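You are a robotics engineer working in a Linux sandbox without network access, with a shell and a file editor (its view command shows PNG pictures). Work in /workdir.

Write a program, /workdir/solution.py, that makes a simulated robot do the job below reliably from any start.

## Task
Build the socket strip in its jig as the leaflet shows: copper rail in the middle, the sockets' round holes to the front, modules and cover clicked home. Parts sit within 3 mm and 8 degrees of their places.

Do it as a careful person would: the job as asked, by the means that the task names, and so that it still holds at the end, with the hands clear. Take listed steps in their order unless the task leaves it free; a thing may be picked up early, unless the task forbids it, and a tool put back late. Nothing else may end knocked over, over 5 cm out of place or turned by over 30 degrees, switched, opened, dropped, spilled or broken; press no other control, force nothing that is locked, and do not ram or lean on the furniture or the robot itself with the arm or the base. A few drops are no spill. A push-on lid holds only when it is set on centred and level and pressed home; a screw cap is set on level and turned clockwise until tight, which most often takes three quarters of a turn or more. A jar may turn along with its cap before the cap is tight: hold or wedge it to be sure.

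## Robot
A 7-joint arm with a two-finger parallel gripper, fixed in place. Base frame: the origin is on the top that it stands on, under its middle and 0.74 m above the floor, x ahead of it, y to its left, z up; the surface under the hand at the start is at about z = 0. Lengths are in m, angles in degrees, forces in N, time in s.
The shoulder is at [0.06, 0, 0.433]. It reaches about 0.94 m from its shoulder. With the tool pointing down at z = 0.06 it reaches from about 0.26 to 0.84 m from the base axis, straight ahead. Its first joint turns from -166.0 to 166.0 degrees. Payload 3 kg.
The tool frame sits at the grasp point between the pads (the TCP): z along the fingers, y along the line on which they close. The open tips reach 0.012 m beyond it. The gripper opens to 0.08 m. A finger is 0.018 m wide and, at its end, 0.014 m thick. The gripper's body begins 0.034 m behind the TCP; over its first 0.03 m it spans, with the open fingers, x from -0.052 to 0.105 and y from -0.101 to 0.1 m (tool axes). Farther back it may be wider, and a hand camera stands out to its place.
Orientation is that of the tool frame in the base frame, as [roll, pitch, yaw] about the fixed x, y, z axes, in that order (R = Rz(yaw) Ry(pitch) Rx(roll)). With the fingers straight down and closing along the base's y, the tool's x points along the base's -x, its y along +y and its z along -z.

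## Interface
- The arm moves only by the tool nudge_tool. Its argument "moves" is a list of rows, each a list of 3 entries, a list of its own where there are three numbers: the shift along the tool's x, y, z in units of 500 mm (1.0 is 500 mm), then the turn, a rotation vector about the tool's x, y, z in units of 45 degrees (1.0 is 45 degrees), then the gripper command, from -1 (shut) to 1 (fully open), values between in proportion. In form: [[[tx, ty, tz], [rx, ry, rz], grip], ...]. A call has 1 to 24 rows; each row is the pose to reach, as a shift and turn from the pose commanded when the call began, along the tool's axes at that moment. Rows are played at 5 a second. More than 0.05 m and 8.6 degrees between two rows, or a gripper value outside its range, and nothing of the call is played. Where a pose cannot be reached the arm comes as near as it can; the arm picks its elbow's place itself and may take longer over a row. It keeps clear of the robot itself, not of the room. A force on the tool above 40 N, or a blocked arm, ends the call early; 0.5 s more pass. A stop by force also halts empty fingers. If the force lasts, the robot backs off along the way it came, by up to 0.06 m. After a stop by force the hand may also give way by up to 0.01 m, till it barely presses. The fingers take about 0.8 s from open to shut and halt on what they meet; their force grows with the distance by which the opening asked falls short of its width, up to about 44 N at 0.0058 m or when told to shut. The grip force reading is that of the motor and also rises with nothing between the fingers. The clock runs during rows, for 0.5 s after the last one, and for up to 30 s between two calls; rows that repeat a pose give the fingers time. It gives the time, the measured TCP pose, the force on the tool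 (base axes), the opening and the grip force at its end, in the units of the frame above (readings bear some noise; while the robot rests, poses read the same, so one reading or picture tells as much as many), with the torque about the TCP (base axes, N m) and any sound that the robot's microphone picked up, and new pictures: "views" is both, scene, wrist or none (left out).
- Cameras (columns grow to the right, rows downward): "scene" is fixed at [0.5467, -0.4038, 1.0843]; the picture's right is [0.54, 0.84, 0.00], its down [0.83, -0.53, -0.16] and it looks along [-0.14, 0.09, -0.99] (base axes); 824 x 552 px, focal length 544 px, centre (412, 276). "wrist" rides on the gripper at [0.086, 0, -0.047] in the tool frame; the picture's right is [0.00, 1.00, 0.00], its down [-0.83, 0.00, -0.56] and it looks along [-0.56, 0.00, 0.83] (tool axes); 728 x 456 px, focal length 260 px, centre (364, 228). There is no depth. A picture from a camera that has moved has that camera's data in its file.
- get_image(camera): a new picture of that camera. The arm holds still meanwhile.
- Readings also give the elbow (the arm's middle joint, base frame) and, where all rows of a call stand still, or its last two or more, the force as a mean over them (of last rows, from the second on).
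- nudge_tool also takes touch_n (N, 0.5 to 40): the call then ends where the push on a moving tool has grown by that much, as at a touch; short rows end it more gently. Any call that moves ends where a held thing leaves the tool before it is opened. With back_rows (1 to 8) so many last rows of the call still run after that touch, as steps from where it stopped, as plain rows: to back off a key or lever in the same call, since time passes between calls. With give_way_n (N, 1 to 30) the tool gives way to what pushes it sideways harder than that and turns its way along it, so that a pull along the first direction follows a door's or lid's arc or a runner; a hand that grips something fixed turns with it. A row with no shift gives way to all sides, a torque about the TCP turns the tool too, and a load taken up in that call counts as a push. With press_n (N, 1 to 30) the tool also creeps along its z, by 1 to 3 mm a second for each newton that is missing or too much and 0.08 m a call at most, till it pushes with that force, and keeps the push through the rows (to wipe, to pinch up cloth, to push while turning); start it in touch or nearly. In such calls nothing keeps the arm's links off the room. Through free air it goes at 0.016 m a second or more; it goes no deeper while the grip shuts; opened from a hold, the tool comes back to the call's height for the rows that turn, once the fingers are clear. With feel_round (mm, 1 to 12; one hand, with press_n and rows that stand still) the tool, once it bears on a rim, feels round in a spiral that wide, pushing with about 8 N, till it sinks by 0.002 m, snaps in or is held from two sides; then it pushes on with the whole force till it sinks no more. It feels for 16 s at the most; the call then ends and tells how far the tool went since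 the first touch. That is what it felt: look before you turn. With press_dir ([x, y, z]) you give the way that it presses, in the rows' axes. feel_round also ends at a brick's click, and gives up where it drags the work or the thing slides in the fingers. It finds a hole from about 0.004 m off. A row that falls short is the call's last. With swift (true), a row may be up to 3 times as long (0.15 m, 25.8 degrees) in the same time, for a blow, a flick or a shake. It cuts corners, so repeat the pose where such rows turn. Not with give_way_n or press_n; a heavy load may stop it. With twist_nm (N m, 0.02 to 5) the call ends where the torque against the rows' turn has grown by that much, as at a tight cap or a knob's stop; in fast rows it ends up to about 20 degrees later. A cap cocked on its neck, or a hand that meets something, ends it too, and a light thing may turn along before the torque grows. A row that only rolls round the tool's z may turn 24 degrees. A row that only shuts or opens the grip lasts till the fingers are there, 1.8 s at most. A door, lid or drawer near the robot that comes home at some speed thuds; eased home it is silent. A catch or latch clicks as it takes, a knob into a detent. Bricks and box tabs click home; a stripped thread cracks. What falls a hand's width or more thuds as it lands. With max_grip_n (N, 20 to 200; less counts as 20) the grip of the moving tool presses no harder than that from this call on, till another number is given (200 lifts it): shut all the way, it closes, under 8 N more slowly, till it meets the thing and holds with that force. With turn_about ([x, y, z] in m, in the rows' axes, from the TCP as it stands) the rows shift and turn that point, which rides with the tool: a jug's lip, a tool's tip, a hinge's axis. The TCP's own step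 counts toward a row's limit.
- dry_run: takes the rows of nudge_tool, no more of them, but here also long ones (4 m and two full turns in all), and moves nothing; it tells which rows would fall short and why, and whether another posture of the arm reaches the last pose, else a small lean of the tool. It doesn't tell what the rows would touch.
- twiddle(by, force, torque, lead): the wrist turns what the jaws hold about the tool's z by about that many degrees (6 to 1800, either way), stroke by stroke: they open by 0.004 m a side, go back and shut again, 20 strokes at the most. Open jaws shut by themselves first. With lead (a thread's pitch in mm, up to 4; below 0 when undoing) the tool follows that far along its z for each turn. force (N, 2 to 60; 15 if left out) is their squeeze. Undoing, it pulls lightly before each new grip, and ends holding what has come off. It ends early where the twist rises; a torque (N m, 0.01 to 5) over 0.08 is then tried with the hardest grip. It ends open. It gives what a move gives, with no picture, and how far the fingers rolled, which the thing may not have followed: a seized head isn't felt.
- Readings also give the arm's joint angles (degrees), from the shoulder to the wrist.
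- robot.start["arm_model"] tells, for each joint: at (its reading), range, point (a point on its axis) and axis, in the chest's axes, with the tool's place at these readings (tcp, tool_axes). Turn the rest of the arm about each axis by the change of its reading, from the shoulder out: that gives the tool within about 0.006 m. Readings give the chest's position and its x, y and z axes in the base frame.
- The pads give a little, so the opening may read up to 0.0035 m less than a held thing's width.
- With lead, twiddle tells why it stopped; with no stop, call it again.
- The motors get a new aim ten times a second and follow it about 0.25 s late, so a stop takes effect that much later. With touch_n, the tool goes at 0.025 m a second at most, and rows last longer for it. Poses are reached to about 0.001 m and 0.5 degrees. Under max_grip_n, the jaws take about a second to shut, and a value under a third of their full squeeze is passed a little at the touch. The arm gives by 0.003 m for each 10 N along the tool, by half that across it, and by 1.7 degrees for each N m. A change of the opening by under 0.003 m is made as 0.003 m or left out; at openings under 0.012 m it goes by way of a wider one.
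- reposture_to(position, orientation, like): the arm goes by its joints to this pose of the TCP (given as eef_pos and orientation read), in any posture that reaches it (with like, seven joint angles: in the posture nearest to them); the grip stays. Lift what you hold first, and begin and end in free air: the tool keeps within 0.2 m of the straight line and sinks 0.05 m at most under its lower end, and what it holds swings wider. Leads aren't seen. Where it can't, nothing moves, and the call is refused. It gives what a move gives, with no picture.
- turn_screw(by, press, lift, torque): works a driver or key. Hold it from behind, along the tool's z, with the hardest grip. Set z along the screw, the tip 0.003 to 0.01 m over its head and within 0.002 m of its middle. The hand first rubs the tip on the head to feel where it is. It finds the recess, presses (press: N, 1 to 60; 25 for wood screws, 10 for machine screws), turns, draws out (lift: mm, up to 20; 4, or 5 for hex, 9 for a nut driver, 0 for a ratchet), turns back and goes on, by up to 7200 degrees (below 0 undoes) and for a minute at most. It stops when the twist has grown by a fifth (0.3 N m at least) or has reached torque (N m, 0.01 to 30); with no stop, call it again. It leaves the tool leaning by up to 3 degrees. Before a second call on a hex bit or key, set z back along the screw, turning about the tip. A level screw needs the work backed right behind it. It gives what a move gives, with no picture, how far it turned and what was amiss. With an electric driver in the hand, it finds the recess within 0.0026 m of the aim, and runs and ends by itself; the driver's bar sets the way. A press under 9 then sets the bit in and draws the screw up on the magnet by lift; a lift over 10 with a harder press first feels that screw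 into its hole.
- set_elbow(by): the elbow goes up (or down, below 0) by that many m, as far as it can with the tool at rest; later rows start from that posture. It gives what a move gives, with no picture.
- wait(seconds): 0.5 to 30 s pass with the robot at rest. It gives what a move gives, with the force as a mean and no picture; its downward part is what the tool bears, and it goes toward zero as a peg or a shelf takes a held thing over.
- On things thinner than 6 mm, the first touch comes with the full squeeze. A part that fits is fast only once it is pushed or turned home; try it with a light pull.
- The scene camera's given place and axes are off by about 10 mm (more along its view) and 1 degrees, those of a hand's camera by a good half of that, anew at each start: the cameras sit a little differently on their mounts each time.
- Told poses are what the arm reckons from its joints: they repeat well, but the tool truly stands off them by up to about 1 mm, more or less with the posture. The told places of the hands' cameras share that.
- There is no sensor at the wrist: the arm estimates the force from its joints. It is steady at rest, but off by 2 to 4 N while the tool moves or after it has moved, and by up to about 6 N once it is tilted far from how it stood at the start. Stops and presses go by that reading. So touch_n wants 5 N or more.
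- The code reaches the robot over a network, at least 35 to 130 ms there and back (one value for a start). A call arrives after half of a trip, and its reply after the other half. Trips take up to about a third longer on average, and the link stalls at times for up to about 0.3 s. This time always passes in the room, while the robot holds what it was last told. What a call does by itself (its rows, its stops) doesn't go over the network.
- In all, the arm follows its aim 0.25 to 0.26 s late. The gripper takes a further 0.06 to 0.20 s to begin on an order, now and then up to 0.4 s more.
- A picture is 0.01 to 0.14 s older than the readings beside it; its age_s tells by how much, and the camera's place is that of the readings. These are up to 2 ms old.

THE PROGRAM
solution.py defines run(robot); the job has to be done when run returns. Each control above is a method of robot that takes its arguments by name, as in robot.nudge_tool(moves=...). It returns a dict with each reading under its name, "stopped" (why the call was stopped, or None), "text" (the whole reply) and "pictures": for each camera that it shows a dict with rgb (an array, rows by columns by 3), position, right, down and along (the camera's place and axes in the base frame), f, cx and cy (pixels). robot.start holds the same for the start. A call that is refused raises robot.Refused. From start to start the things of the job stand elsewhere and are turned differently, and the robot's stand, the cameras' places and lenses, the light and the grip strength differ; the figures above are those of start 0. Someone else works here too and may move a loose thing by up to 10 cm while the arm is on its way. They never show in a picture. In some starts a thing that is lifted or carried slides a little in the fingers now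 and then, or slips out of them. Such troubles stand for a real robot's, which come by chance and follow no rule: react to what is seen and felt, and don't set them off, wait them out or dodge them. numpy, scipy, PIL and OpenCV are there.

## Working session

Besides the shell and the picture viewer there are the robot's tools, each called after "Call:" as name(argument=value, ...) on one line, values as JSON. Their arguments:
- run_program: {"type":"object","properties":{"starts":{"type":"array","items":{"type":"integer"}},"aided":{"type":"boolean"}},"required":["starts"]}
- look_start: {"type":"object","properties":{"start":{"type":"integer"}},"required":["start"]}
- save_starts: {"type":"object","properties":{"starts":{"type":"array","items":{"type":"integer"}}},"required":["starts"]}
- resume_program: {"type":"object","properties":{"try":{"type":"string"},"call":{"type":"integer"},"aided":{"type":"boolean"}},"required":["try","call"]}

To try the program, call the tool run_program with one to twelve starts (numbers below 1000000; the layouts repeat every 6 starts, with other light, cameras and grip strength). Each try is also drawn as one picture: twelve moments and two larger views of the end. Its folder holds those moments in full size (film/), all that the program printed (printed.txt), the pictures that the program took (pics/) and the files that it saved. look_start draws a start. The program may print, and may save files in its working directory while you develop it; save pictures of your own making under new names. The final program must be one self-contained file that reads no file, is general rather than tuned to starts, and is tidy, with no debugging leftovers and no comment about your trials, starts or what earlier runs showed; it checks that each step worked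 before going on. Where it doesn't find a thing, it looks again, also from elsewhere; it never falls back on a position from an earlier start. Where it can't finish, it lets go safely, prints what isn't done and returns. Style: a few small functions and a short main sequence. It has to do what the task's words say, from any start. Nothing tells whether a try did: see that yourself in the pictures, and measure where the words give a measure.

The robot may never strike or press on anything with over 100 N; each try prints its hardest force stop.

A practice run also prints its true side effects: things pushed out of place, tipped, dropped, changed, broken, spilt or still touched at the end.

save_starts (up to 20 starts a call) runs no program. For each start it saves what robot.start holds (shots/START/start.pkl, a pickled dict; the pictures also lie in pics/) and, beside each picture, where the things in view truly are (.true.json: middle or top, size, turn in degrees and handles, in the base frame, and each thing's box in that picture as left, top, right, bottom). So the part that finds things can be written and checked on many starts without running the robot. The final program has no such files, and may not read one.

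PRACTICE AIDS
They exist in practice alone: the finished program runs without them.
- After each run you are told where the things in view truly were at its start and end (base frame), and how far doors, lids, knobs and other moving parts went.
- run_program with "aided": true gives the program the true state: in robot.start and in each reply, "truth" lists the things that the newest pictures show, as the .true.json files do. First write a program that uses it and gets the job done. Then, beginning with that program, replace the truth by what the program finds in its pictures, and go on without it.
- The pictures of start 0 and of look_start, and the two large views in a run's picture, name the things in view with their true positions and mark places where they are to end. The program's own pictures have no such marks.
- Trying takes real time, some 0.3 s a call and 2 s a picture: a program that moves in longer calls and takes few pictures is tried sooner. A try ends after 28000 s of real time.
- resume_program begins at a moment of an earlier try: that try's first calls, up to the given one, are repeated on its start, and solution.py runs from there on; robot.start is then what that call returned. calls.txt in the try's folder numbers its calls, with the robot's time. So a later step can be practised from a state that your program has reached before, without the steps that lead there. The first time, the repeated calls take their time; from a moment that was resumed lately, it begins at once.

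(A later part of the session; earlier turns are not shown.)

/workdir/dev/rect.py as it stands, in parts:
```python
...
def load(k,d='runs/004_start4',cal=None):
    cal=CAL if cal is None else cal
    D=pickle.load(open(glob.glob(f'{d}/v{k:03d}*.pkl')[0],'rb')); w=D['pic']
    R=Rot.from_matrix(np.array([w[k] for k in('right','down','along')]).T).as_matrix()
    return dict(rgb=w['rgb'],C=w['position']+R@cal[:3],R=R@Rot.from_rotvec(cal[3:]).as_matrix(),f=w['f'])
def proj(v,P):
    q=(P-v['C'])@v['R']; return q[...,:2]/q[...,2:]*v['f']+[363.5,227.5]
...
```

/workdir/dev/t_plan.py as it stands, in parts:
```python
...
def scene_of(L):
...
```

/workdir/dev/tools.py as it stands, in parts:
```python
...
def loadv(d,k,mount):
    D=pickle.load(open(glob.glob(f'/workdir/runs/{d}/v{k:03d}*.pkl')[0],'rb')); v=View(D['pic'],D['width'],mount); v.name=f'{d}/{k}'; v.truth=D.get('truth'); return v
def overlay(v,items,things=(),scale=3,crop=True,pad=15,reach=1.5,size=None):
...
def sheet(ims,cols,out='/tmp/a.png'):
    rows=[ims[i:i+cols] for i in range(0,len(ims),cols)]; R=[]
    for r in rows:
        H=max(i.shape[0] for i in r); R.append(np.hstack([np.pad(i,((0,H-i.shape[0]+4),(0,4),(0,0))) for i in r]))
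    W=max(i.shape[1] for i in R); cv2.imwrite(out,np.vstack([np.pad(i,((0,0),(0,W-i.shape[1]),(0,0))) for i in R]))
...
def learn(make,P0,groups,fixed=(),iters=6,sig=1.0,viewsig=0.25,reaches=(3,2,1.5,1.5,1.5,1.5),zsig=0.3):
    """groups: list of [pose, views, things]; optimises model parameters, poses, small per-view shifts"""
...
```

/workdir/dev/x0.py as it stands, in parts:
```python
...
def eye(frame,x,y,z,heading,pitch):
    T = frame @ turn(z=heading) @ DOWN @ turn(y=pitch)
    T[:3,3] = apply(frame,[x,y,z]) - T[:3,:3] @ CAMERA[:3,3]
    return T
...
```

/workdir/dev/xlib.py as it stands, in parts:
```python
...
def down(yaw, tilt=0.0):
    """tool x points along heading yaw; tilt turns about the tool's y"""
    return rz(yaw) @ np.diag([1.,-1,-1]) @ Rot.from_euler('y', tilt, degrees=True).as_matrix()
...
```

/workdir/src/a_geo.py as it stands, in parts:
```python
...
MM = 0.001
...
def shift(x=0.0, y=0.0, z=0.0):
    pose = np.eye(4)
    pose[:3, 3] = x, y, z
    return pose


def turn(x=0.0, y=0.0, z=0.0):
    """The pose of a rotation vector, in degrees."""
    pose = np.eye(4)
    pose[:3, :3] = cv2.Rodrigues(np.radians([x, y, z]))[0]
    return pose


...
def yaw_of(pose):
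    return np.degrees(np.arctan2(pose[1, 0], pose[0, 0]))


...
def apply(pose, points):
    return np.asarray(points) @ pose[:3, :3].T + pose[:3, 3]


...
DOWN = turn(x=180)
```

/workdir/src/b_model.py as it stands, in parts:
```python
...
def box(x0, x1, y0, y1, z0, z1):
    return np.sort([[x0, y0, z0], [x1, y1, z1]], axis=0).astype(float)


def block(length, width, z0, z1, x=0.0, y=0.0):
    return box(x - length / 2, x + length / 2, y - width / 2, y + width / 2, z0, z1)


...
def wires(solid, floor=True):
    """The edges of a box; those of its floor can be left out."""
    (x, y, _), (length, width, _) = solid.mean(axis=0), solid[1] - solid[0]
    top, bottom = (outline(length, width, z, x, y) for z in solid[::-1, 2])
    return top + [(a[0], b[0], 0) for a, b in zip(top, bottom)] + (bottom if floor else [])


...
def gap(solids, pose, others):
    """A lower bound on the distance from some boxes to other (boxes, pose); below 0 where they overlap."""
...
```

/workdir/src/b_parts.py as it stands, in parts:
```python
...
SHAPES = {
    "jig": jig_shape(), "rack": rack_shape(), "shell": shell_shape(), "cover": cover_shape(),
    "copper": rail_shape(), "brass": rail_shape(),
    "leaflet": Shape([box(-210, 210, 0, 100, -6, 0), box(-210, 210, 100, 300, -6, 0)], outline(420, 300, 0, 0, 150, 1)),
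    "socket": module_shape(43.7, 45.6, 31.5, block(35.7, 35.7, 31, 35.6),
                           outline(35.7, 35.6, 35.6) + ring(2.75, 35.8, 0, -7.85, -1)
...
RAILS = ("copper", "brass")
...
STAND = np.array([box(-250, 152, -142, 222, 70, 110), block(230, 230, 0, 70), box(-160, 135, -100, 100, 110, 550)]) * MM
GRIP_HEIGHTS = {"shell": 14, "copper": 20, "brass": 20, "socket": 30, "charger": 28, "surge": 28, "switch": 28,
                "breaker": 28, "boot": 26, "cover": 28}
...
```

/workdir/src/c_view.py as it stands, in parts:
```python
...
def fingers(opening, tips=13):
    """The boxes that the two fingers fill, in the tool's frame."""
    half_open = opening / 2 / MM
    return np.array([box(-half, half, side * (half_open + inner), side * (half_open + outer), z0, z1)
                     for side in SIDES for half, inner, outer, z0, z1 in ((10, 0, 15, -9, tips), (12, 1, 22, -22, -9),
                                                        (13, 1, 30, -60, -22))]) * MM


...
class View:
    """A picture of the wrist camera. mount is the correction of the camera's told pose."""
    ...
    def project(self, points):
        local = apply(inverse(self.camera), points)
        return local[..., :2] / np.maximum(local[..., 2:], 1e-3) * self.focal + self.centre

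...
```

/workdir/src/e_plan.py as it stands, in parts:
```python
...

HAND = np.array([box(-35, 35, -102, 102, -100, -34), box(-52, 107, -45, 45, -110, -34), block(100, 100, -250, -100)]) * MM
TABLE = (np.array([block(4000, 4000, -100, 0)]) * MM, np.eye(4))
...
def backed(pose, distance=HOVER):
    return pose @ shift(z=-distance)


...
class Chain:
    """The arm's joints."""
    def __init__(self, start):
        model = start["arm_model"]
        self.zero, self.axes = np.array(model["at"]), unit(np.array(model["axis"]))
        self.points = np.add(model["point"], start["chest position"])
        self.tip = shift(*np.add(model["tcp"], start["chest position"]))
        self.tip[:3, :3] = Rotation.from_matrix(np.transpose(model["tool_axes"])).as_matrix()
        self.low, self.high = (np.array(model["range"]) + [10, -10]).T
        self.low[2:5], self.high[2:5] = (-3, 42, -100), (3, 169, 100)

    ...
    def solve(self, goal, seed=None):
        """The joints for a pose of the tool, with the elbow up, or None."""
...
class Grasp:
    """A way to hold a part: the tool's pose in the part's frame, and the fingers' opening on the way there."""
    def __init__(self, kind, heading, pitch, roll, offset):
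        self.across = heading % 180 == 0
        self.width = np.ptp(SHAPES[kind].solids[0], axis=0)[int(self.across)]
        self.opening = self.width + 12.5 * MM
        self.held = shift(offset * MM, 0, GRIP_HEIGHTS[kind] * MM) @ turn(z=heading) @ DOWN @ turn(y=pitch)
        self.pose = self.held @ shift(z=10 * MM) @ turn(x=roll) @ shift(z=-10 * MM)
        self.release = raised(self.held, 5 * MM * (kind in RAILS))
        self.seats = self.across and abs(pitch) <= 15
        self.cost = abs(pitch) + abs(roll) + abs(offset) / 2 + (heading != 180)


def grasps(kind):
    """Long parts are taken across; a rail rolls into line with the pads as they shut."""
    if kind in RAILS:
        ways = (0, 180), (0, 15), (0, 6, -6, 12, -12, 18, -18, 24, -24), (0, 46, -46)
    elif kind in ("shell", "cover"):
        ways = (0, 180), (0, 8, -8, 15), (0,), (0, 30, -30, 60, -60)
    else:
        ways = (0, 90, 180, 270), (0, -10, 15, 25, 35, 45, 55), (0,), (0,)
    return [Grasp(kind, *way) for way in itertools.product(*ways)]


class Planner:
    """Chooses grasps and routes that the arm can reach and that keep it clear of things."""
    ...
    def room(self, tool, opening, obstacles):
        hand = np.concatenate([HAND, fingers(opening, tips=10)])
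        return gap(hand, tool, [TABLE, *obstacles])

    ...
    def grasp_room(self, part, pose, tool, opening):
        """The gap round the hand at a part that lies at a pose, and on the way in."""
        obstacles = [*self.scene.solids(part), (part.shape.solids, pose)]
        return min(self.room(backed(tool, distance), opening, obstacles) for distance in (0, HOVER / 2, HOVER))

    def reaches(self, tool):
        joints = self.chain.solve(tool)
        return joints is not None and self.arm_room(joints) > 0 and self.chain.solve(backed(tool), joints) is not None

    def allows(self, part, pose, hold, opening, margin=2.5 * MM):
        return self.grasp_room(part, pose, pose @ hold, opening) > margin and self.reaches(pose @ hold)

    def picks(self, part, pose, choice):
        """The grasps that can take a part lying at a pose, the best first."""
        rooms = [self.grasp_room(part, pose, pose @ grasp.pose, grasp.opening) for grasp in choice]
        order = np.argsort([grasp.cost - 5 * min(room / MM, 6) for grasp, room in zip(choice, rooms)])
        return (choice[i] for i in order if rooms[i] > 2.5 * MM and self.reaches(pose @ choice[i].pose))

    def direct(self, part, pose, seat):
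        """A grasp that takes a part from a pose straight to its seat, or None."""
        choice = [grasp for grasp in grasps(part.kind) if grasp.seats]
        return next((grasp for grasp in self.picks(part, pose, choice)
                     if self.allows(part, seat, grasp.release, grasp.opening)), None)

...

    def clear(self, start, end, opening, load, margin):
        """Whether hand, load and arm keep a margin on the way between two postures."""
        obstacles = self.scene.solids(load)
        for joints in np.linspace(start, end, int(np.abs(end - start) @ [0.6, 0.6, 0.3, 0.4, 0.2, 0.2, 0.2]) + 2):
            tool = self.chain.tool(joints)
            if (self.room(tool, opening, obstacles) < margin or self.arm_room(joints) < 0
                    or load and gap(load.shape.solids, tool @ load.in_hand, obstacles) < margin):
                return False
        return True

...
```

```bash
cd /workdir; sed -i 's/"copper": 20, "brass": 20,/"copper": 20.5, "brass": 20.5,/' src/b_parts.py; sed -i 's/5 \* MM \* (kind in RAILS)/5.3 * MM * (kind in RAILS)/' src/e_plan.py; cat > /tmp/s.py <<'E'
exec(open('/workdir/dev/t_plan.py').read().split("if __name__")[0])
for L in (3,2,5):
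    sc,J=scene_of(L); st=pickle.load(open(f'/workdir/shots/3/start.pkl','rb')); ch=Chain(st); pl=Planner(ch,sc)
    part=sc.all('copper')[0]; print(L,part.pose[:3,3],sc.all('leaflet')[0].pose[:3,3])
    for roll in (0,6,12,18,24,-12,-18,-24):
        g=Grasp('copper',180,0,roll,0); print(roll,{t.kind:round(x*1000,1) for t in sc.things if (x:=pl.room(part.pose@g.pose,g.opening,[(t.shape.solids,t.pose)]))<.008}, pl.reaches(part.pose@g.pose))
E
python /tmp/s.py
```

```text
3 [ 0.45  -0.05   0.006] [ 0.51570161 -0.01148515  0.0053    ]
0 {'brass': np.float64(7.5), 'copper': np.float64(6.2), 'leaflet': np.float64(-28.9)} True
6 {'brass': np.float64(7.7), 'copper': np.float64(6.0), 'leaflet': np.float64(-37.8)} True
12 {'copper': np.float64(5.7), 'rack': np.float64(7.8), 'leaflet': np.float64(-46.0)} True
18 {'copper': np.float64(5.5), 'rack': np.float64(6.3), 'leaflet': np.float64(-53.2)} True
24 {'shell': np.float64(7.6), 'brass': np.float64(7.6), 'copper': np.float64(5.3), 'boot': np.float64(7.6), 'socket': np.float64(7.6), 'switch': np.float64(7.6), 'breaker': np.float64(7.6), 'charger': np.float64(7.6), 'surge': np.float64(7.6), 'cover': np.float64(7.6), 'jig': np.float64(7.6), 'rack': np.float64(4.7), 'leaflet': np.float64(-59.4)} True
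-12 {'brass': np.float64(6.4), 'copper': np.float64(5.7), 'rack': np.float64(6.0), 'leaflet': np.float64(-8.9)} True
-18 {'brass': np.float64(5.3), 'copper': np.float64(5.5), 'rack': np.float64(3.7), 'leaflet': np.float64(1.9)} True
-24 {'shell': np.float64(7.6), 'brass': np.float64(7.6), 'copper': np.float64(5.3), 'boot': np.float64(7.6), 'socket': np.float64(7.6), 'switch': np.float64(7.6), 'breaker': np.float64(7.6), 'charger': np.float64(7.6), 'surge': np.float64(7.6), 'cover': np.float64(7.6), 'jig': np.float64(7.2), 'rack': np.float64(1.6), 'leaflet': np.float64(7.6)} True
2 [ 0.4   -0.1    0.006] [ 0.42270161 -0.04448515  0.0053    ]
0 {'brass': np.float64(7.5), 'copper': np.float64(6.2), 'leaflet': np.float64(-13.5)} True
6 {'brass': np.float64(7.7), 'copper': np.float64(6.0), 'leaflet': np.float64(-22.5)} False
12 {'copper': np.float64(5.7), 'rack': np.float64(7.8), 'leaflet': np.float64(-30.6)} False
18 {'copper': np.float64(5.5), 'rack': np.float64(6.3), 'leaflet': np.float64(-37.8)} False
24 {'shell': np.float64(7.6), 'brass': np.float64(7.6), 'copper': np.float64(5.3), 'boot': np.float64(7.6), 'socket': np.float64(7.6), 'switch': np.float64(7.6), 'breaker': np.float64(7.6), 'charger': np.float64(7.6), 'surge': np.float64(7.6), 'cover': np.float64(7.6), 'jig': np.float64(7.6), 'rack': np.float64(4.7), 'leaflet': np.float64(-44.0)} False
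-12 {'brass': np.float64(6.4), 'copper': np.float64(5.7), 'rack': np.float64(6.0), 'leaflet': np.float64(6.5)} True
-18 {'brass': np.float64(5.3), 'copper': np.float64(5.5), 'rack': np.float64(3.7)} True
-24 {'shell': np.float64(7.6), 'brass': np.float64(7.6), 'copper': np.float64(5.3), 'boot': np.float64(7.6), 'socket': np.float64(7.6), 'switch': np.float64(7.6), 'breaker': np.float64(7.6), 'charger': np.float64(7.6), 'surge': np.float64(7.6), 'cover': np.float64(7.6), 'jig': np.float64(7.2), 'rack': np.float64(1.6), 'leaflet': np.float64(7.6)} True
5 [ 0.4   -0.1    0.006] [ 0.47870161 -0.05548515  0.0053    ]
0 {'brass': np.float64(7.5), 'copper': np.float64(6.2), 'leaflet': np.float64(-23.9)} True
6 {'brass': np.float64(7.7), 'copper': np.float64(6.0), 'leaflet': np.float64(-32.8)} False
12 {'copper': np.float64(5.7), 'rack': np.float64(7.8), 'leaflet': np.float64(-41.0)} False
18 {'copper': np.float64(5.5), 'rack': np.float64(6.3), 'leaflet': np.float64(-48.2)} False
24 {'shell': np.float64(7.6), 'brass': np.float64(7.6), 'copper': np.float64(5.3), 'boot': np.float64(7.6), 'socket': np.float64(7.6), 'switch': np.float64(7.6), 'breaker': np.float64(7.6), 'charger': np.float64(7.6), 'surge': np.float64(7.6), 'cover': np.float64(7.6), 'jig': np.float64(7.6), 'rack': np.float64(4.7), 'leaflet': np.float64(-54.4)} False
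-12 {'brass': np.float64(6.4), 'copper': np.float64(5.7), 'rack': np.float64(6.0), 'leaflet': np.float64(-3.9)} True
-18 {'brass': np.float64(5.3), 'copper': np.float64(5.5), 'rack': np.float64(3.7), 'leaflet': np.float64(6.9)} True
-24 {'shell': np.float64(7.6), 'brass': np.float64(7.6), 'copper': np.float64(5.3), 'boot': np.float64(7.6), 'socket': np.float64(7.6), 'switch': np.float64(7.6), 'breaker': np.float64(7.6), 'charger': np.float64(7.6), 'surge': np.float64(7.6), 'cover': np.float64(7.6), 'jig': np.float64(7.2), 'rack': np.float64(1.6), 'leaflet': np.float64(7.6)} True
```

```bash
cd /workdir; python - <<'E'
p='/workdir/src/e_plan.py'; s=open(p).read()
s=s.replace('box(-35, 35, -102, 102, -100, -34)','box(-35, 35, -100, 100, -100, -37)')
s=s.replace('(0, 180), (0, 15), (0, 6, -6, 12, -12, 18, -18, 24, -24), (0, 46, -46)','(0, 180), (0, 15), (0, 5, -5, 10, -10, 14, -14, 18, -18, 22, -22), (0,)')
a=s.index('    def direct(self'); b=s.index('    def clear(self')
s=s[:a]+'''    def stopovers(self, part):
        """Vacant places on the table where a part can be put down."""
        poses = [place @ turn(z=yaw) for place in self.scene.vacant for yaw in (0, 90, -90, 180)]
        return [pose for pose in poses if gap(part.shape.solids, pose, self.scene.solids(part)) > 8 * MM]

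    def plan(self, part, seat):
        """A grasp, with the stopover from which the part has to be taken anew if that grasp
        can't seat it. None where the part can't be taken."""
        choice, stopovers = grasps(part.kind), self.stopovers(part)
        seats = functools.cache(lambda grasp: self.allows(part, seat, grasp.release, grasp.opening))

        def direct(pose):
            return next(filter(seats, self.picks(part, pose, [grasp for grasp in choice if grasp.seats])), None)

        if grasp := direct(part.pose):
            return grasp, None
        useful = functools.cache(lambda i: direct(stopovers[i]))
        for grasp in self.picks(part, part.pose, choice if part.kind not in RAILS else []):
            for i, pose in enumerate(stopovers):
                if useful(i) and self.allows(part, pose, grasp.held, grasp.opening):
                    return grasp, pose
        return None

'''+s[b:]
open(p,'w').write(s)
E
export OMP_NUM_THREADS=1; (timeout 200 python -u dev/t_plan.py 0 1 2 > /tmp/o1 2>&1 & timeout 200 python -u dev/t_plan.py 3 4 5 > /tmp/o2 2>&1; wait); cat /tmp/o1 /tmp/o2 | grep -v 'h180 r\[0. 0.\] x0 gap[4-6].. ^0/0^[0-9]*/[0-9]* [0-3]s'
```

```text
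L 0
   socket  h180 r[-0. 15.] x0 gap6.2 ^0/0^0/0 1s
   socket  h90 r[-0. 55.] x0 gap6.2 ^20/20[-74  38   0 141   1  56   0]^0/0 via yaw -3 h180 r[0. 0.] x0 gap6.2 ^20/45^0/20 2s
   surge  h180 r[-0. 15.] x0 gap4.7 ^0/0^20/45 1s
   switch  h180 r[0. 0.] x0 gap6.2 ^0/20^20/45 1s
   breaker  h180 r[0. 0.] x0 gap6.2 ^20/20^0/45 2s
   boot NO PLAN [ 0.772 -0.016]
   cover  h180 r[0. 0.] x0 gap6.2 ^20/0^20/20 1s
L 1
   socket  h360 r[  0. -10.] x0 gap6.2 ^0/0^20/20 2s
   socket  h360 r[  0. -10.] x0 gap6.2 ^0/0NOROUTE 1s
Traceback (most recent call last):
  File "/workdir/dev/t_plan.py", line 33, in <module>
    out+=f' {desc(g)} gap{room*1000:.1f} '+go(backed(part.pose@g.pose),g.opening,None)
                                           ~~^^^^^^^^^^^^^^^^^^^^^^^^^^^^^^^^^^^^^^^^^
  File "/workdir/dev/t_plan.py", line 21, in go
    r=pl.route(q,goal,op,load); q=ch.solve(goal)
  File "<string>", line 170, in route
  File "<string>", line 166, in above
  File "<string>", line 43, in tool
  File "<string>", line 39, in links
TypeError: unsupported operand type(s) for -: 'NoneType' and 'float'
L 3
   copper  h180 r[-18.  -0.] x-0 gap3.7 ^0/0^0/0 1s
   brass  h180 r[-5. -0.] x-0 gap6.0 ^0/0^0/0 1s
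   socket  h180 r[-0. 15.] x0 gap6.2 ^0/0^0/0 1s
   socket NO PLAN [ 0.185 -0.089]
   socket  h90 r[-0. 55.] x0 gap2.9 ^20/45[-39  37   0 149  41  50  -5]^45/0 via yaw 3 h180 r[0. 0.] x0 gap6.2 ^20/45^0/20 2s
   switch  h180 r[0. 0.] x0 gap6.2 ^0/20^0/45 1s
   breaker  h180 r[0. 0.] x0 gap6.2 ^20/0^0/45 1s
   boot  h180 r[0. 0.] x0 gap6.2 ^20/0^20/45 2s
   cover  h180 r[0. 0.] x0 gap6.2 ^20/0^0/20 1s
L 4
   shell  h180 r[0. 0.] x0 gap3.4 ^0/0^0/0 1s
   copper  h180 r[-5. -0.] x-0 gap6.0 ^0/0^0/0 1s
   socket  h180 r[-0. 15.] x0 gap6.2 ^0/0^0/0 1s
   socket  h180 r[-0. 45.] x0 gap5.0 ^0/0[-37  32   0 150 -32  43   1]^20/0 via yaw -7 h180 r[0. 0.] x0 gap6.2 ^20/20^0/20 2s
   socket  h90 r[-0. 45.] x0 gap6.2 ^0/20[-81  32   0 149 -15  44   0]^0/0 via yaw -7 h180 r[0. 0.] x0 gap6.2 ^20/20^0/20 2s
   socket NO PLAN [ 0.192 -0.013]
   surge  h360 r[  0. -10.] x0 gap5.8 ^0/0^20/20 1s
   switch  h180 r[0. 0.] x0 gap4.5 ^0/20^20/45 2s
   breaker  h180 r[0. 0.] x0 gap6.2 ^20/0^20/45 1s
   boot  h180 r[0. 0.] x0 gap6.2 ^20/20^0/45 2s
   cover  h180 r[0. 0.] x0 gap6.2 ^20/0^0/20 1s
L 5
   copper  h180 r[-14.  -0.] x-0 gap3.2 ^0/0^0/0 1s
   socket  h90 r[-0. 45.] x0 gap6.2 ^0/0[-112   33    0  147   16   45    0]^0/0 via yaw 8 h180 r[0. 0.] x0 gap6.2 ^20/20^0/20 2s
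   socket NO PLAN [ 0.225 -0.058]
   socket NO PLAN [ 0.209 -0.126]
   switch  h180 r[0. 0.] x0 gap6.2 ^0/20^20/20 1s
   breaker  h180 r[0. 0.] x0 gap6.2 ^20/0^0/45 1s
   boot  h180 r[0. 0.] x0 gap6.2 ^20/0^20/45 2s
   cover  h180 r[0. 0.] x0 gap6.2 ^20/0^0/20 1s
```

```bash
cd /workdir; cat > /tmp/s.py <<'E'
exec(open('/workdir/dev/t_plan.py').read().split("if __name__")[0])
for L,kind,xy in ((0,'boot',(.772,-.016)),(3,'socket',(.185,-.089)),(4,'socket',(.192,-.013)),(5,'socket',(.225,-.058)),(5,'socket',(.209,-.126))):
    sc,J=scene_of(L); st=pickle.load(open(f'/workdir/shots/3/start.pkl','rb')); ch=Chain(st); pl=Planner(ch,sc)
    part=min(sc.all(kind),key=lambda p:np.linalg.norm(p.pose[:2,3]-xy)); print(L,kind,xy,round(yaw_of(part.pose)))
    for h in (0,90,180,270):
        row=[]
        for pitch in (-10,0,15,25,35,45,55,65):
            g=Grasp(kind,h,pitch,0,0); T=part.pose@g.pose
            obs=[(t.kind[:4],(t.shape.solids,t.pose)) for t in sc.things]+[('plate',(STAND[:1],np.eye(4))),('foot',(STAND[1:2],np.eye(4))),('col',(STAND[2:],np.eye(4)))]
            r=min((min(gap(np.concatenate([HAND,fingers(g.opening,10)]),backed(T,d),[o]) for d in (0,.022,.045)),n) for n,o in obs+[('tab',TABLE)])
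            row.append(f'{r[0]*1000:4.0f}{r[1]:5}'+('R' if pl.reaches(T) else 'r' if ch.solve(T) is not None else '-'))
        print('  ',f'{h:3}',*row)
for r in (.2,.22,.24,.26,.76,.78,.79):
    q=ch.solve(shift(.06+r,0,.03)@turn(z=180)@DOWN); print(r,None if q is None else q.round())
E
python /tmp/s.py
```

```text
0 boot (0.772, -0.016) 35
     0  -11leaf -   -4leaf -    5leaf -    6boot -    6boot -    6boot -    3tab  -   -7tab  -
    90  -28leaf R  -16leaf R   -5boot R   -6boot R   -7boot -   -8boot -   -7boot -  -10surg -
   180    2leaf R   -4leaf R  -13leaf R  -15leaf -  -17leaf -  -18leaf -  -18leaf -  -18leaf -
   270   -5boot R   -4boot R   -5boot R   -6boot R   -7boot R  -47leaf R  -88leaf R  -65leaf r
3 socket (0.185, -0.089) 4
     0  -15plate-  -22plate-  -57col  -  -59plate-  -64plate-  -77plate-  -84plate-  -94plate-
    90  -54col  -  -43plate-  -53plate-  -57plateR  -53plateR  -42plateR  -31plateR  -20plateR
   180  -65plate-  -52col  -  -41col  -  -31col  R  -21col  R  -15sock R  -21sock R  -21sock R
   270  -50plate-  -43plate-  -55col  -  -61plate-  -62plate-  -63plate-  -62plateR  -53plater
4 socket (0.192, -0.013) 29
     0  -33plate-  -39plate-  -76col  -  -98col  -  -98col  -  -98col  -  -97col  -  -94plate-
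    90  -59col  -  -47col  -  -53plate-  -55plate-  -51plateR  -47plateR  -41plateR  -32plateR
   180  -69col  -  -58col  -  -42col  -  -33col  R  -24col  R  -10col  R  -22leaf R  -58leaf R
   270  -50plate-  -47col  -  -65col  -  -66col  -  -62plate-  -63plate-  -73plateR  -83plateR
5 socket (0.225, -0.058) 7
     0  -31leaf -  -21leaf -  -40col  -  -81col  -  -81col  -  -81col  -  -81col  -  -83plate-
    90  -32plate-  -31plate-  -29plate-  -28plateR  -27plateR  -26plateR  -29sock R  -38sock R
   180  -54plate-  -39plate-  -26plate-  -41leaf R  -59leaf R  -63leaf R  -57leaf R  -69leaf R
   270  -30plate-  -31plate-  -33plate-  -35plate-  -41leaf -  -42plate-  -43plater  -43plater
5 socket (0.209, -0.126) 2
     0   -1sock -   -1sock -  -21col  -  -36plate-  -52plate-  -59plate-  -64plate-  -63plate-
    90  -45plate-  -43plate-  -38plate-  -30plateR  -21plateR  -13plateR   -4plateR  -10sock R
   180  -59plate-  -46plate-  -29plate-  -15plateR   -3leaf R  -10leaf R  -17leaf R  -22leaf R
   270  -42plate-  -43plate-  -45plate-  -46plate-  -46plate-  -47plate-  -48plate-  -48plater
0.2 None
0.22 None
0.24 None
0.26 None
0.76 [ 0. 77.  0. 53.  0. 50. -0.]
0.78 None
0.79 None
```

```bash
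cd /workdir; cat runs/013_start1/printed.txt | cut -c1-200 | head -20; cat > /tmp/s.py <<'E'
exec(open('/workdir/dev/t_plan.py').read().split("if __name__")[0])
def draw(im,proj,solids,T,col,sc,lo):
    for b in solids:
        for a,c,_ in wires(b):
            p=(proj(apply(T,np.array([a,c])))-lo+.5)*sc
            cv2.line(im,tuple(p[0].astype(int)),tuple(p[1].astype(int)),col,1,cv2.LINE_AA)
ims=[]
for k in (1,2,3):
    v=loadv('013_start1',k,np.array([-0.3,2.3,11,.45,.13,-.6])); im=np.clip(v.rgb[...,::-1]*1.3,0,255).astype(np.uint8).copy()
    draw(im,v.project,STAND,np.eye(4),(0,0,255),1,0); ims.append(im)
v=loadv('006_start3',0,np.array([1.84,2.17,1.36,-0.39,-0.66,0.03])); im=np.clip(v.rgb[...,::-1]*1.3,0,255).astype(np.uint8).copy(); draw(im,v.project,STAND[:2],np.eye(4),(0,0,255),1,0); ims.append(im)
sheet(ims,2)
E
python /tmp/s.py
```

```text
swing [ -30.   13.   -2.  167.    4.   15. -182.] [-0.34 -0.14  0.46  0.07 -0.1  -0.1 ] None
swing [ -73.   13.    1.  165.   25.   16. -177.] [ 0.42  0.15 -0.46  0.05  0.1   0.19] None
swing [  95.   31.  -73.  170.   77.   43. -205.] [10.48 46.42  8.85 -1.18 -3.14  9.77] the arm was blocked; the commanded pose is now the measured one
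no 0.3 -0.3
swing [ -22.   18.  -61.  165.   69.   17. -150.] [ 0.4  0.2  0.4 -0.2 -0.2 -0. ] None
side [ 0.3 -1.8  0.5 -0.1 -0.1 -0.1] {'wrist_force': [-0.9, 0.3, 0.8], 'width': 0.08, 'grip_force': 0.0, 'hardest press of base, trunk or arm so far': '34 N'} 
[  -0.3 -231.8   54.5] [-179.9    -0.31] yaw -179.90
Traceback (most recent call last):
  File "solution.py", line 388, in run
    a.swing(up(T,0.12)); a.move(T); a.move(shift(y=0.11)@T,step=0.005,touch_n=6,tag='back'); print(show(a.T),a.last['joint angles']); a.move(T); a.move(up(T,0.12))
    ~~~~~~~^^^^^^^^^^^^
  File "solution.py", line 350, in swing
    s.last = s.r.reposture_to(position=goal[:3,3].tolist(), orientation=Rotation.from_matrix(goal[:3,:3]).as_euler('xyz',degrees=True).tolist(), like=q.tolist())
                                                                                                                                                      ^^^^^^^^
AttributeError: 'NoneType' object has no attribute 'tolist'
```

View /tmp/a.png

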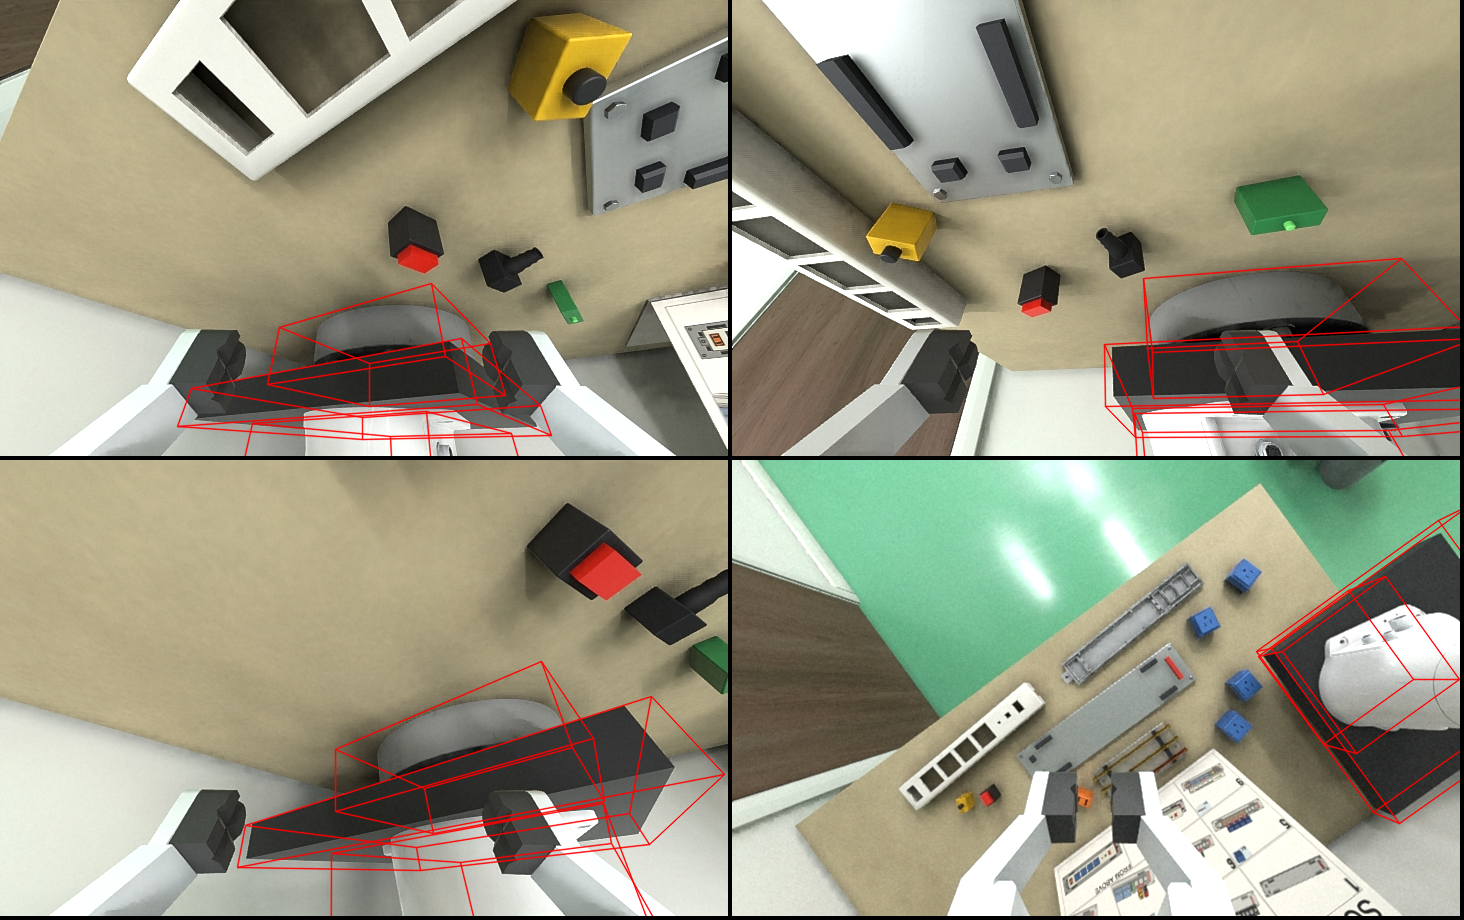

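```bash
cd /workdir; cat > /tmp/s.py <<'E'
exec(open('/workdir/dev/t_plan.py').read().split("if __name__")[0])
M1=np.array([-0.3,2.3,11,.45,.13,-.6]); M3=np.array([1.84,2.17,1.36,-0.39,-0.66,0.03])
V=[loadv('013_start1',k,M1) for k in (1,2,3)]+[loadv('006_start3',0,M3),loadv('009_start3',3,M3),loadv('009_start3',2,M3),loadv('006_start1',0,M1),loadv('006_start2',0,np.array([2.28,-4.97,5.59,.45,.33,.25]))]
def make(p):
    b=box(p.x0,p.x1,p.y0,p.y1,p.z0,p.z1); return [b],wires(b)
G=[[np.eye(4),V,[]]]
P=dict(x0=-220,x1=150,y0=-140,y1=200,z0=70,z1=100)
for r in ((12,8,6,4,3),(4,3,2,1.5,1.5)):
    G[0][0]=np.eye(4); P=learn(make,P,G,sig=30,reaches=r)
S=mk(make,P)
ims=[overlay(v,[(S,G[0][0])],size=(470,300),pad=40) for v in V[:6]]
for s in (0,1,3,7,9,14):
    d=pickle.load(open(f'shots/{s}/start.pkl','rb')); v=View(d['pictures']['scene'],0.08,np.zeros(6)); T=View(d['pictures']['wrist'],0.08,np.zeros(6)).tool
    c=v.project(apply(T,[[.03,0,-.07]]))[0].astype(int); lo=np.maximum(c-[78,62],0); im=cv2.resize(np.clip(v.rgb[lo[1]:lo[1]+125,lo[0]:lo[0]+156,::-1]*1.3,0,255).astype(np.uint8),None,fx=3,fy=3,interpolation=cv2.INTER_CUBIC)
    for a,b,_ in wires(box(65,107,-21,21,-75,-36)*MM):
        p=(v.project(apply(T,np.array([a,b])))-lo+.5)*3; cv2.line(im,tuple(p[0].astype(int)),tuple(p[1].astype(int)),(0,0,255),1,cv2.LINE_AA)
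    ims.append(im)
sheet(ims,3)
E
python /tmp/s.py
```

```text
x0=-199.64(4.91) x1=144.64(4.87) y0=-133.58(4.87) y1=211.89(4.89) z0=68.37(0.38) z1=102.34(0.35)
  pose [2.31 2.75 0.  ] [-0.03 -0.04] yaw 0.05
  share 0.625 view offsets [0.18 0.2  0.13]
x0=-196.96(4.93) x1=146.13(4.87) y0=-131.13(4.87) y1=214.07(4.89) z0=68.23(0.39) z1=102.31(0.36)
  pose [ 0.59  0.67 -0.  ] [-0.02 -0.01] yaw 0.09
  share 0.616 view offsets [0.09 0.07 0.08]
```

View /tmp/a.png

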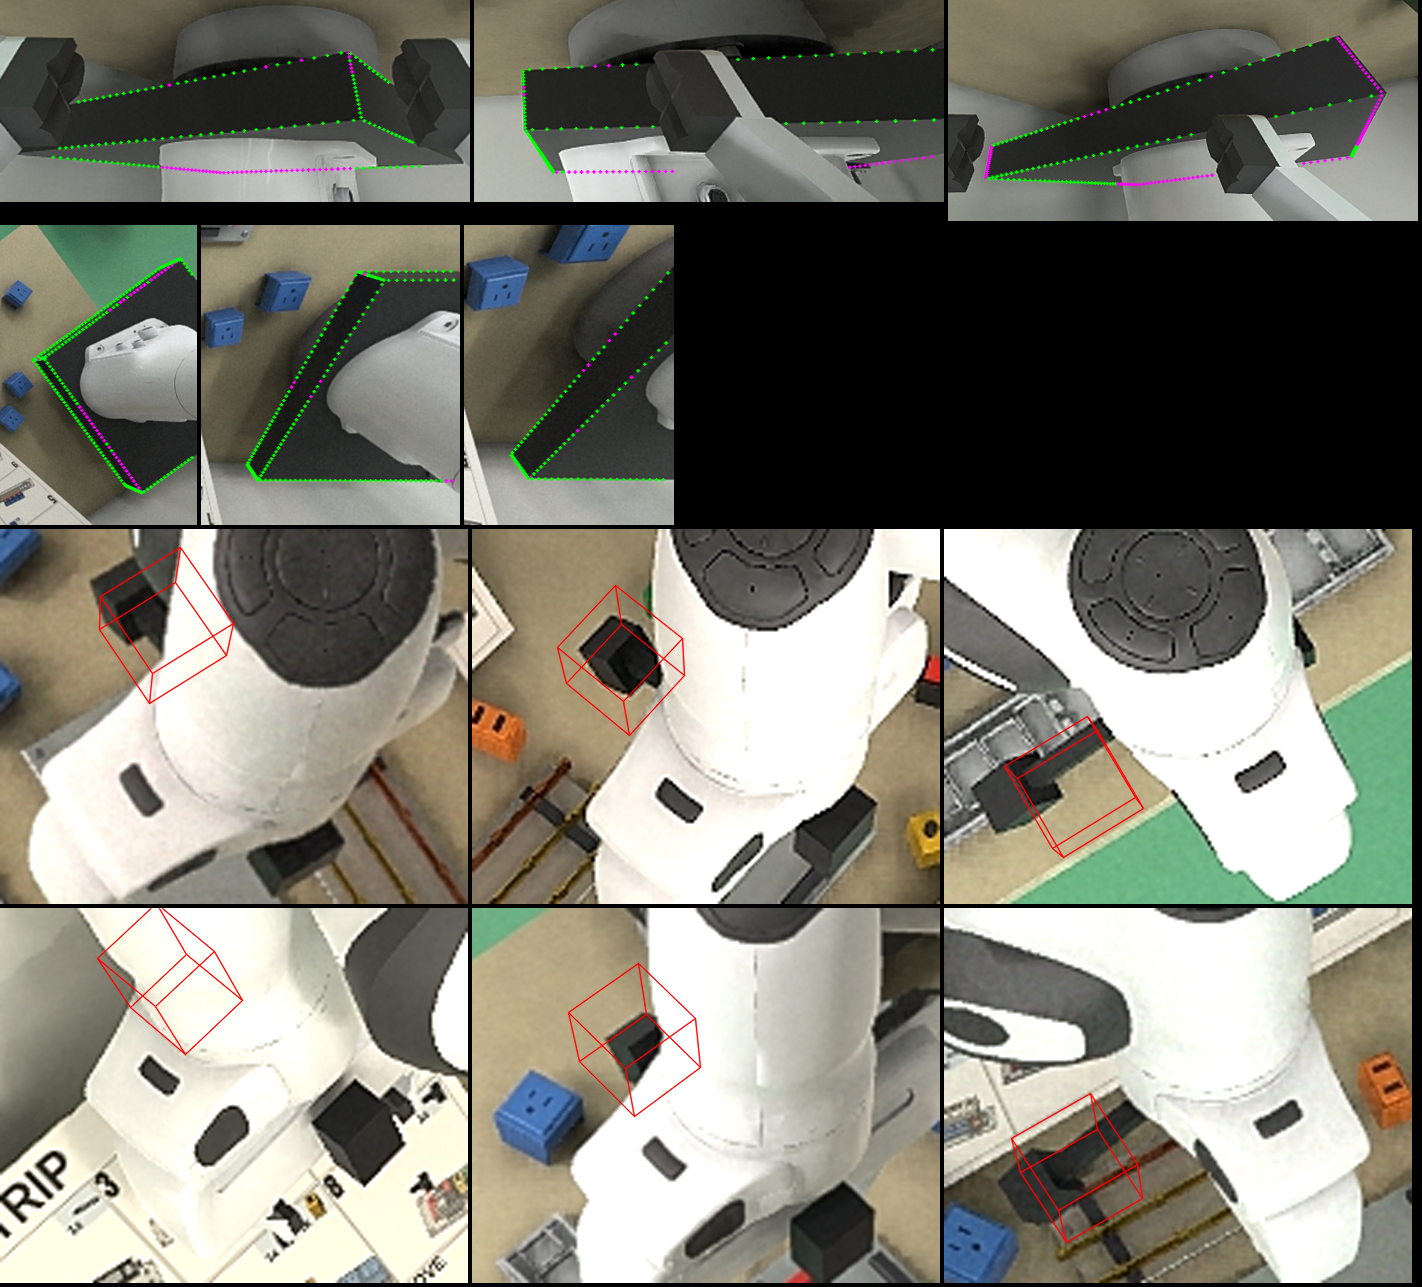

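```bash
cd /workdir; cat > /tmp/s.py <<'E'
exec(open('/workdir/dev/t_plan.py').read().split("if __name__")[0])
M1=np.array([-0.3,2.3,11,.45,.13,-.6]); M3=np.array([1.84,2.17,1.36,-0.39,-0.66,0.03])
V=[loadv('013_start1',k,M1) for k in (1,2)]+[loadv('006_start3',0,M3),loadv('006_start1',0,M1)]
B=np.array([box(-25,145,-125,72,102,135),box(-15,135,-105,72,135,190),box(-5,125,-75,65,190,245),box(-5,125,-65,65,245,520)])*MM
ims=[]
for v,(x0,x1,y0,y1) in zip(V,((250,500,330,456),(330,728,290,456),(500,728,80,330),(500,728,60,330))):
    sc=min(700/(x1-x0),3); im=cv2.resize(np.clip(v.rgb[y0:y1,x0:x1,::-1]*1.1,0,255).astype(np.uint8),None,fx=sc,fy=sc,interpolation=cv2.INTER_CUBIC)
    for b,col in zip(B,((0,0,255),(0,200,0),(255,0,0),(0,200,200))):
        for a,c,_ in wires(b)[:4]+wires(b)[8:]:
            p=(v.project(np.array([a,c]))-[x0,y0]+.5)*sc; cv2.line(im,tuple(p[0].astype(int)),tuple(p[1].astype(int)),col,1,cv2.LINE_AA)
    ims.append(im)
sheet(ims,2)
E
python /tmp/s.py
```

```text
(no output)
```

View /tmp/a.png

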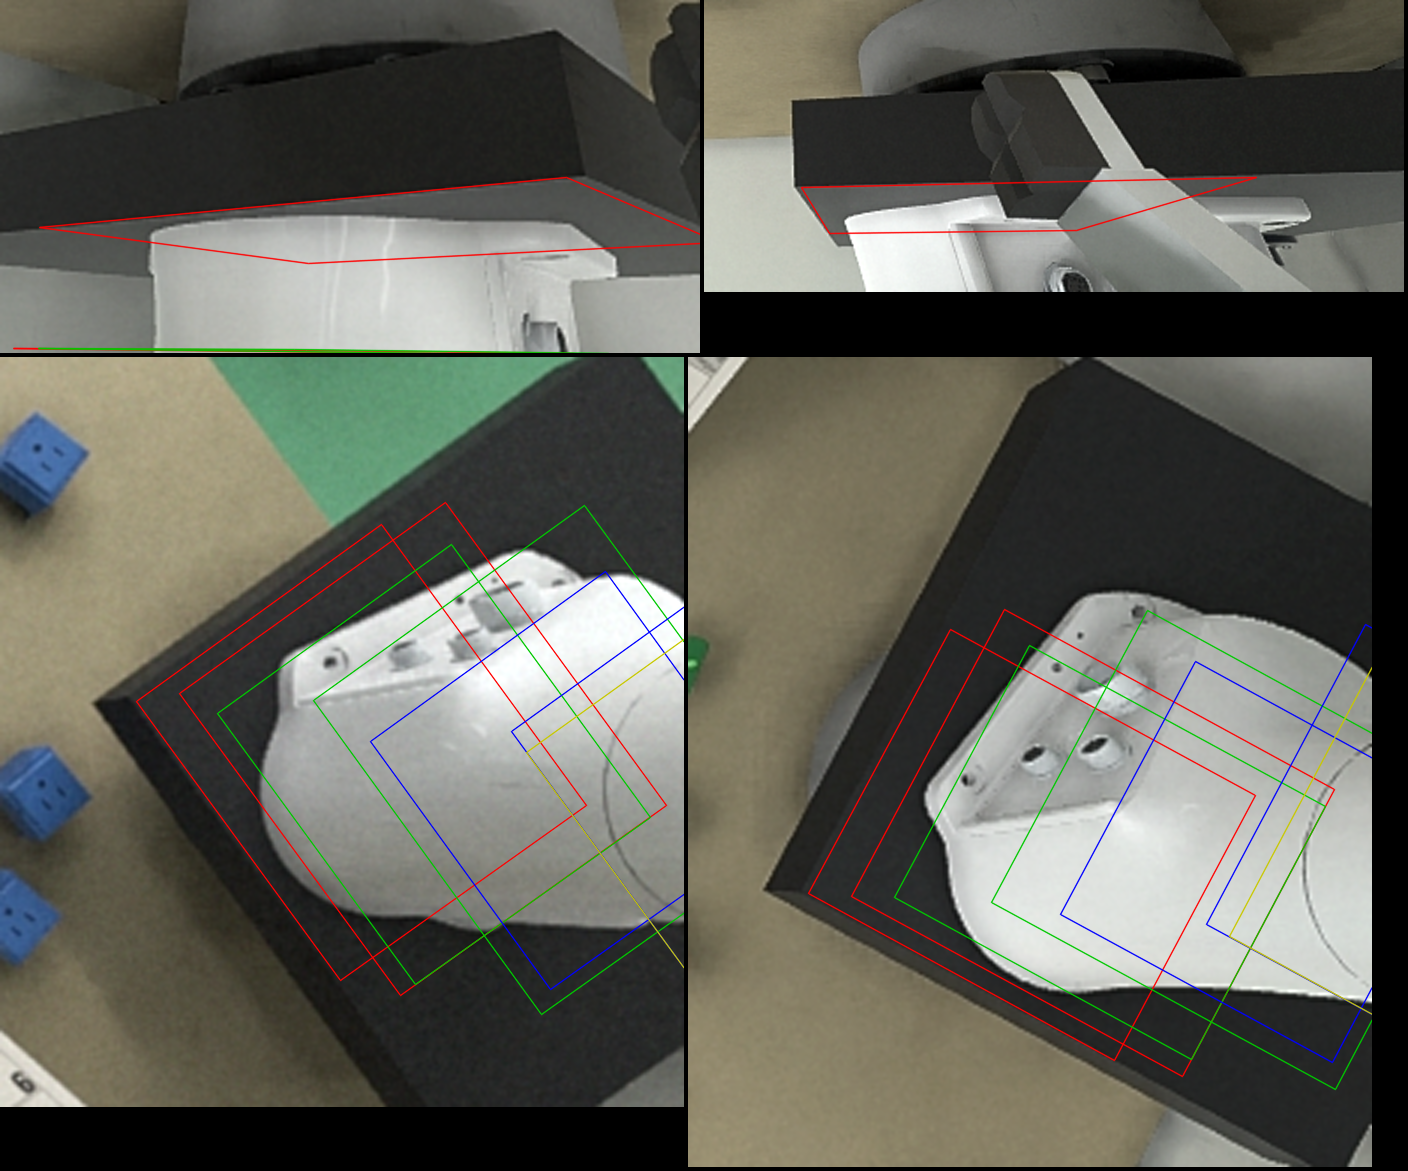

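```bash
cd /workdir; python - <<'E'
p='/workdir/src/b_parts.py'; s=open(p).read()
a=s.index('STAND = '); b=s.index('GRIP_HEIGHTS')
s=s[:a]+'''STAND = np.array([box(-198, 148, -132, 216, 67, 103), block(230, 160, 0, 67), block(160, 230, 0, 67),
                  box(-60, 132, -122, 72, 103, 140), box(-40, 130, -105, 70, 140, 245), block(145, 150, 245, 520, 58)]) * MM
'''+s[b:]
open(p,'w').write(s)
p='/workdir/src/e_plan.py'; s=open(p).read()
a=s.index('HAND = '); b=s.index('TABLE = ')
s=s[:a]+'''HAND = np.array([box(-35, 35, -100, 100, -100, -37), box(-53, 107, -19, 19, -85, -34), block(92, 92, -250, -100)]) * MM
'''+s[b:]
s=s.replace('''        self.low, self.high = (np.array(model["range"]) + [10, -10]).T
        self.low[2:5], self.high[2:5] = (-3, 42, -100), (3, 169, 100)''','''        self.low, self.high = (np.array(model["range"]) + [6, -6]).T
        self.low[2:5], self.high[2:5] = (-3, 38, -100), (3, 170, 100)''')
s=s.replace('''        self.width = np.ptp(SHAPES[kind].solids[0], axis=0)[int(self.across)]
        self.opening = self.width + 12.5 * MM
''','''        size = np.ptp(SHAPES[kind].solids[0], axis=0)
        self.width = size @ np.abs(turn(z=heading)[:3, 1])
        self.opening = self.width + 12.5 * MM
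''')
open(p,'w').write(s)
E
cat > /tmp/s.py <<'E'
exec(open('/workdir/dev/t_plan.py').read().split("if __name__")[0])
for L,kind,xy in ((0,'boot',(.772,-.016)),(3,'socket',(.185,-.089)),(3,'socket',(.25,-.034)),(4,'socket',(.192,-.013)),(5,'socket',(.225,-.058)),(5,'socket',(.209,-.126)),(2,'socket',(.145,-.152)),(2,'socket',(.256,-.1)),(1,'socket',(.112,-.792))):
    sc,J=scene_of(L); st=pickle.load(open(f'/workdir/shots/3/start.pkl','rb')); ch=Chain(st); pl=Planner(ch,sc)
    part=min(sc.all(kind),key=lambda p:np.linalg.norm(p.pose[:2,3]-xy)); print(L,kind,xy,round(yaw_of(part.pose)))
    sc.things=[t for t in sc.things if t is part or not(t.kind in ('shell',*RAILS) or t.kind=='socket' and (kind=='boot' or t.pose[1,3]<-.16))]
    R=[]
    for h in range(0,360,15):
        for pitch in (-10,0,15,25,35,45,55):
          for roll in (0,12,-12):
            g=Grasp(kind,h,pitch,roll,0); T=part.pose@g.pose; r=pl.grasp_room(part,part.pose,T,g.opening)
            if r>.001: R.append((abs((h+45)%90-45)*2+abs(roll)*2+abs(pitch)*.3,h,pitch,roll,round(r*1000,1),T))
    R.sort(key=lambda r:r[0]); print('   ',*list(itertools.islice((tuple(map(float,r[1:5])) for r in R if pl.reaches(r[5])),7)))
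E
python /tmp/s.py | sed 's/\.0,/,/g'
```

```text
0 boot (0.772, -0.016) 35
    (180, -10, 0, 1.7) (180, 0, -12, 4.1) (180, -10, -12, 3.8) (195, 0, 0, 4.6) (195, -10, 0, 6.2) (15, 15, 0, 6.2) (15, 25, 0, 6.2)
3 socket (0.185, -0.089) 4
   
3 socket (0.25, -0.034) 13
    (90, 35, 0, 2.9) (0, -10, 12, 4.0) (180, 15, -12, 3.8) (90, 25, 12, 1.3) (90, 35, 12, 2.8) (90, 45, 12, 2.1) (105, 35, 0, 1.6)
4 socket (0.192, -0.013) 29
    (150, 45, 12, 2.7) (135, 45, 12, 4.5)
5 socket (0.225, -0.058) 7
   
5 socket (0.209, -0.126) 2
    (90, 55, 0, 6.1) (90, 45, 12, 2.1) (90, 55, 12, 1.1) (105, 35, 0, 4.6) (105, 45, 0, 6.2) (105, 55, 0, 6.1) (105, 25, 12, 1.8)
2 socket (0.145, -0.152) -6
    (180, 45, -12, 2.1) (90, 55, 12, 1.1) (180, 55, -12, 1.1) (165, 45, -12, 2.3) (195, 55, -12, 3.3)
2 socket (0.256, -0.1) 31
    (90, 15, 0, 6.2) (90, 25, 0, 6.2) (90, 35, 0, 6.2) (90, 45, 0, 6.2) (90, 55, 0, 6.1) (90, 25, 12, 3.3) (90, 25, -12, 3.3)
1 socket (0.112, -0.792) 72
    (0, -10, 0, 6.2) (180, 15, 0, 6.2) (180, 25, 0, 6.2) (270, 25, 0, 6.2) (180, 35, 0, 6.2) (270, 35, 0, 6.2) (270, 45, 0, 6.2)
```

```bash
cd /workdir; sed -i "s/for L,kind,xy in (.*/for L,kind,xy in ((3,'socket',(.185,-.089)),(4,'socket',(.192,-.013)),(5,'socket',(.225,-.058)),(2,'socket',(.145,-.152))):/; s/(kind=='boot' or t.pose\[1,3\]<-.16)/True/; s/for roll in (0,12,-12)/for roll in (0,10,-10,20,-20)/; s/r>.001/r>.003/; s/,7)))/,9)))/" /tmp/s.py; python /tmp/s.py | sed 's/\.0,/,/g'
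```

```text
3 socket (0.185, -0.089) 4
    (180, 55, 0, 5.2) (165, 55, 0, 6.1) (195, 55, 0, 6.1) (165, 55, 10, 3.5) (195, 55, -10, 3.8) (150, 55, 0, 6.1) (150, 45, 10, 3.4) (120, 55, 10, 3.6) (150, 55, 10, 3.8)
4 socket (0.192, -0.013) 29
    (165, 45, 0, 5.3) (150, 45, 0, 6.2) (150, 55, 0, 6.1) (195, 45, -20, 4.0) (120, 45, 10, 3.7) (150, 45, 10, 5.7) (150, 45, -10, 3.9) (120, 55, 10, 3.6) (150, 55, -10, 3.8)
5 socket (0.225, -0.058) 7
    (0, 0, 20, 3.7)
2 socket (0.145, -0.152) -6
    (195, 55, -10, 3.8)
```

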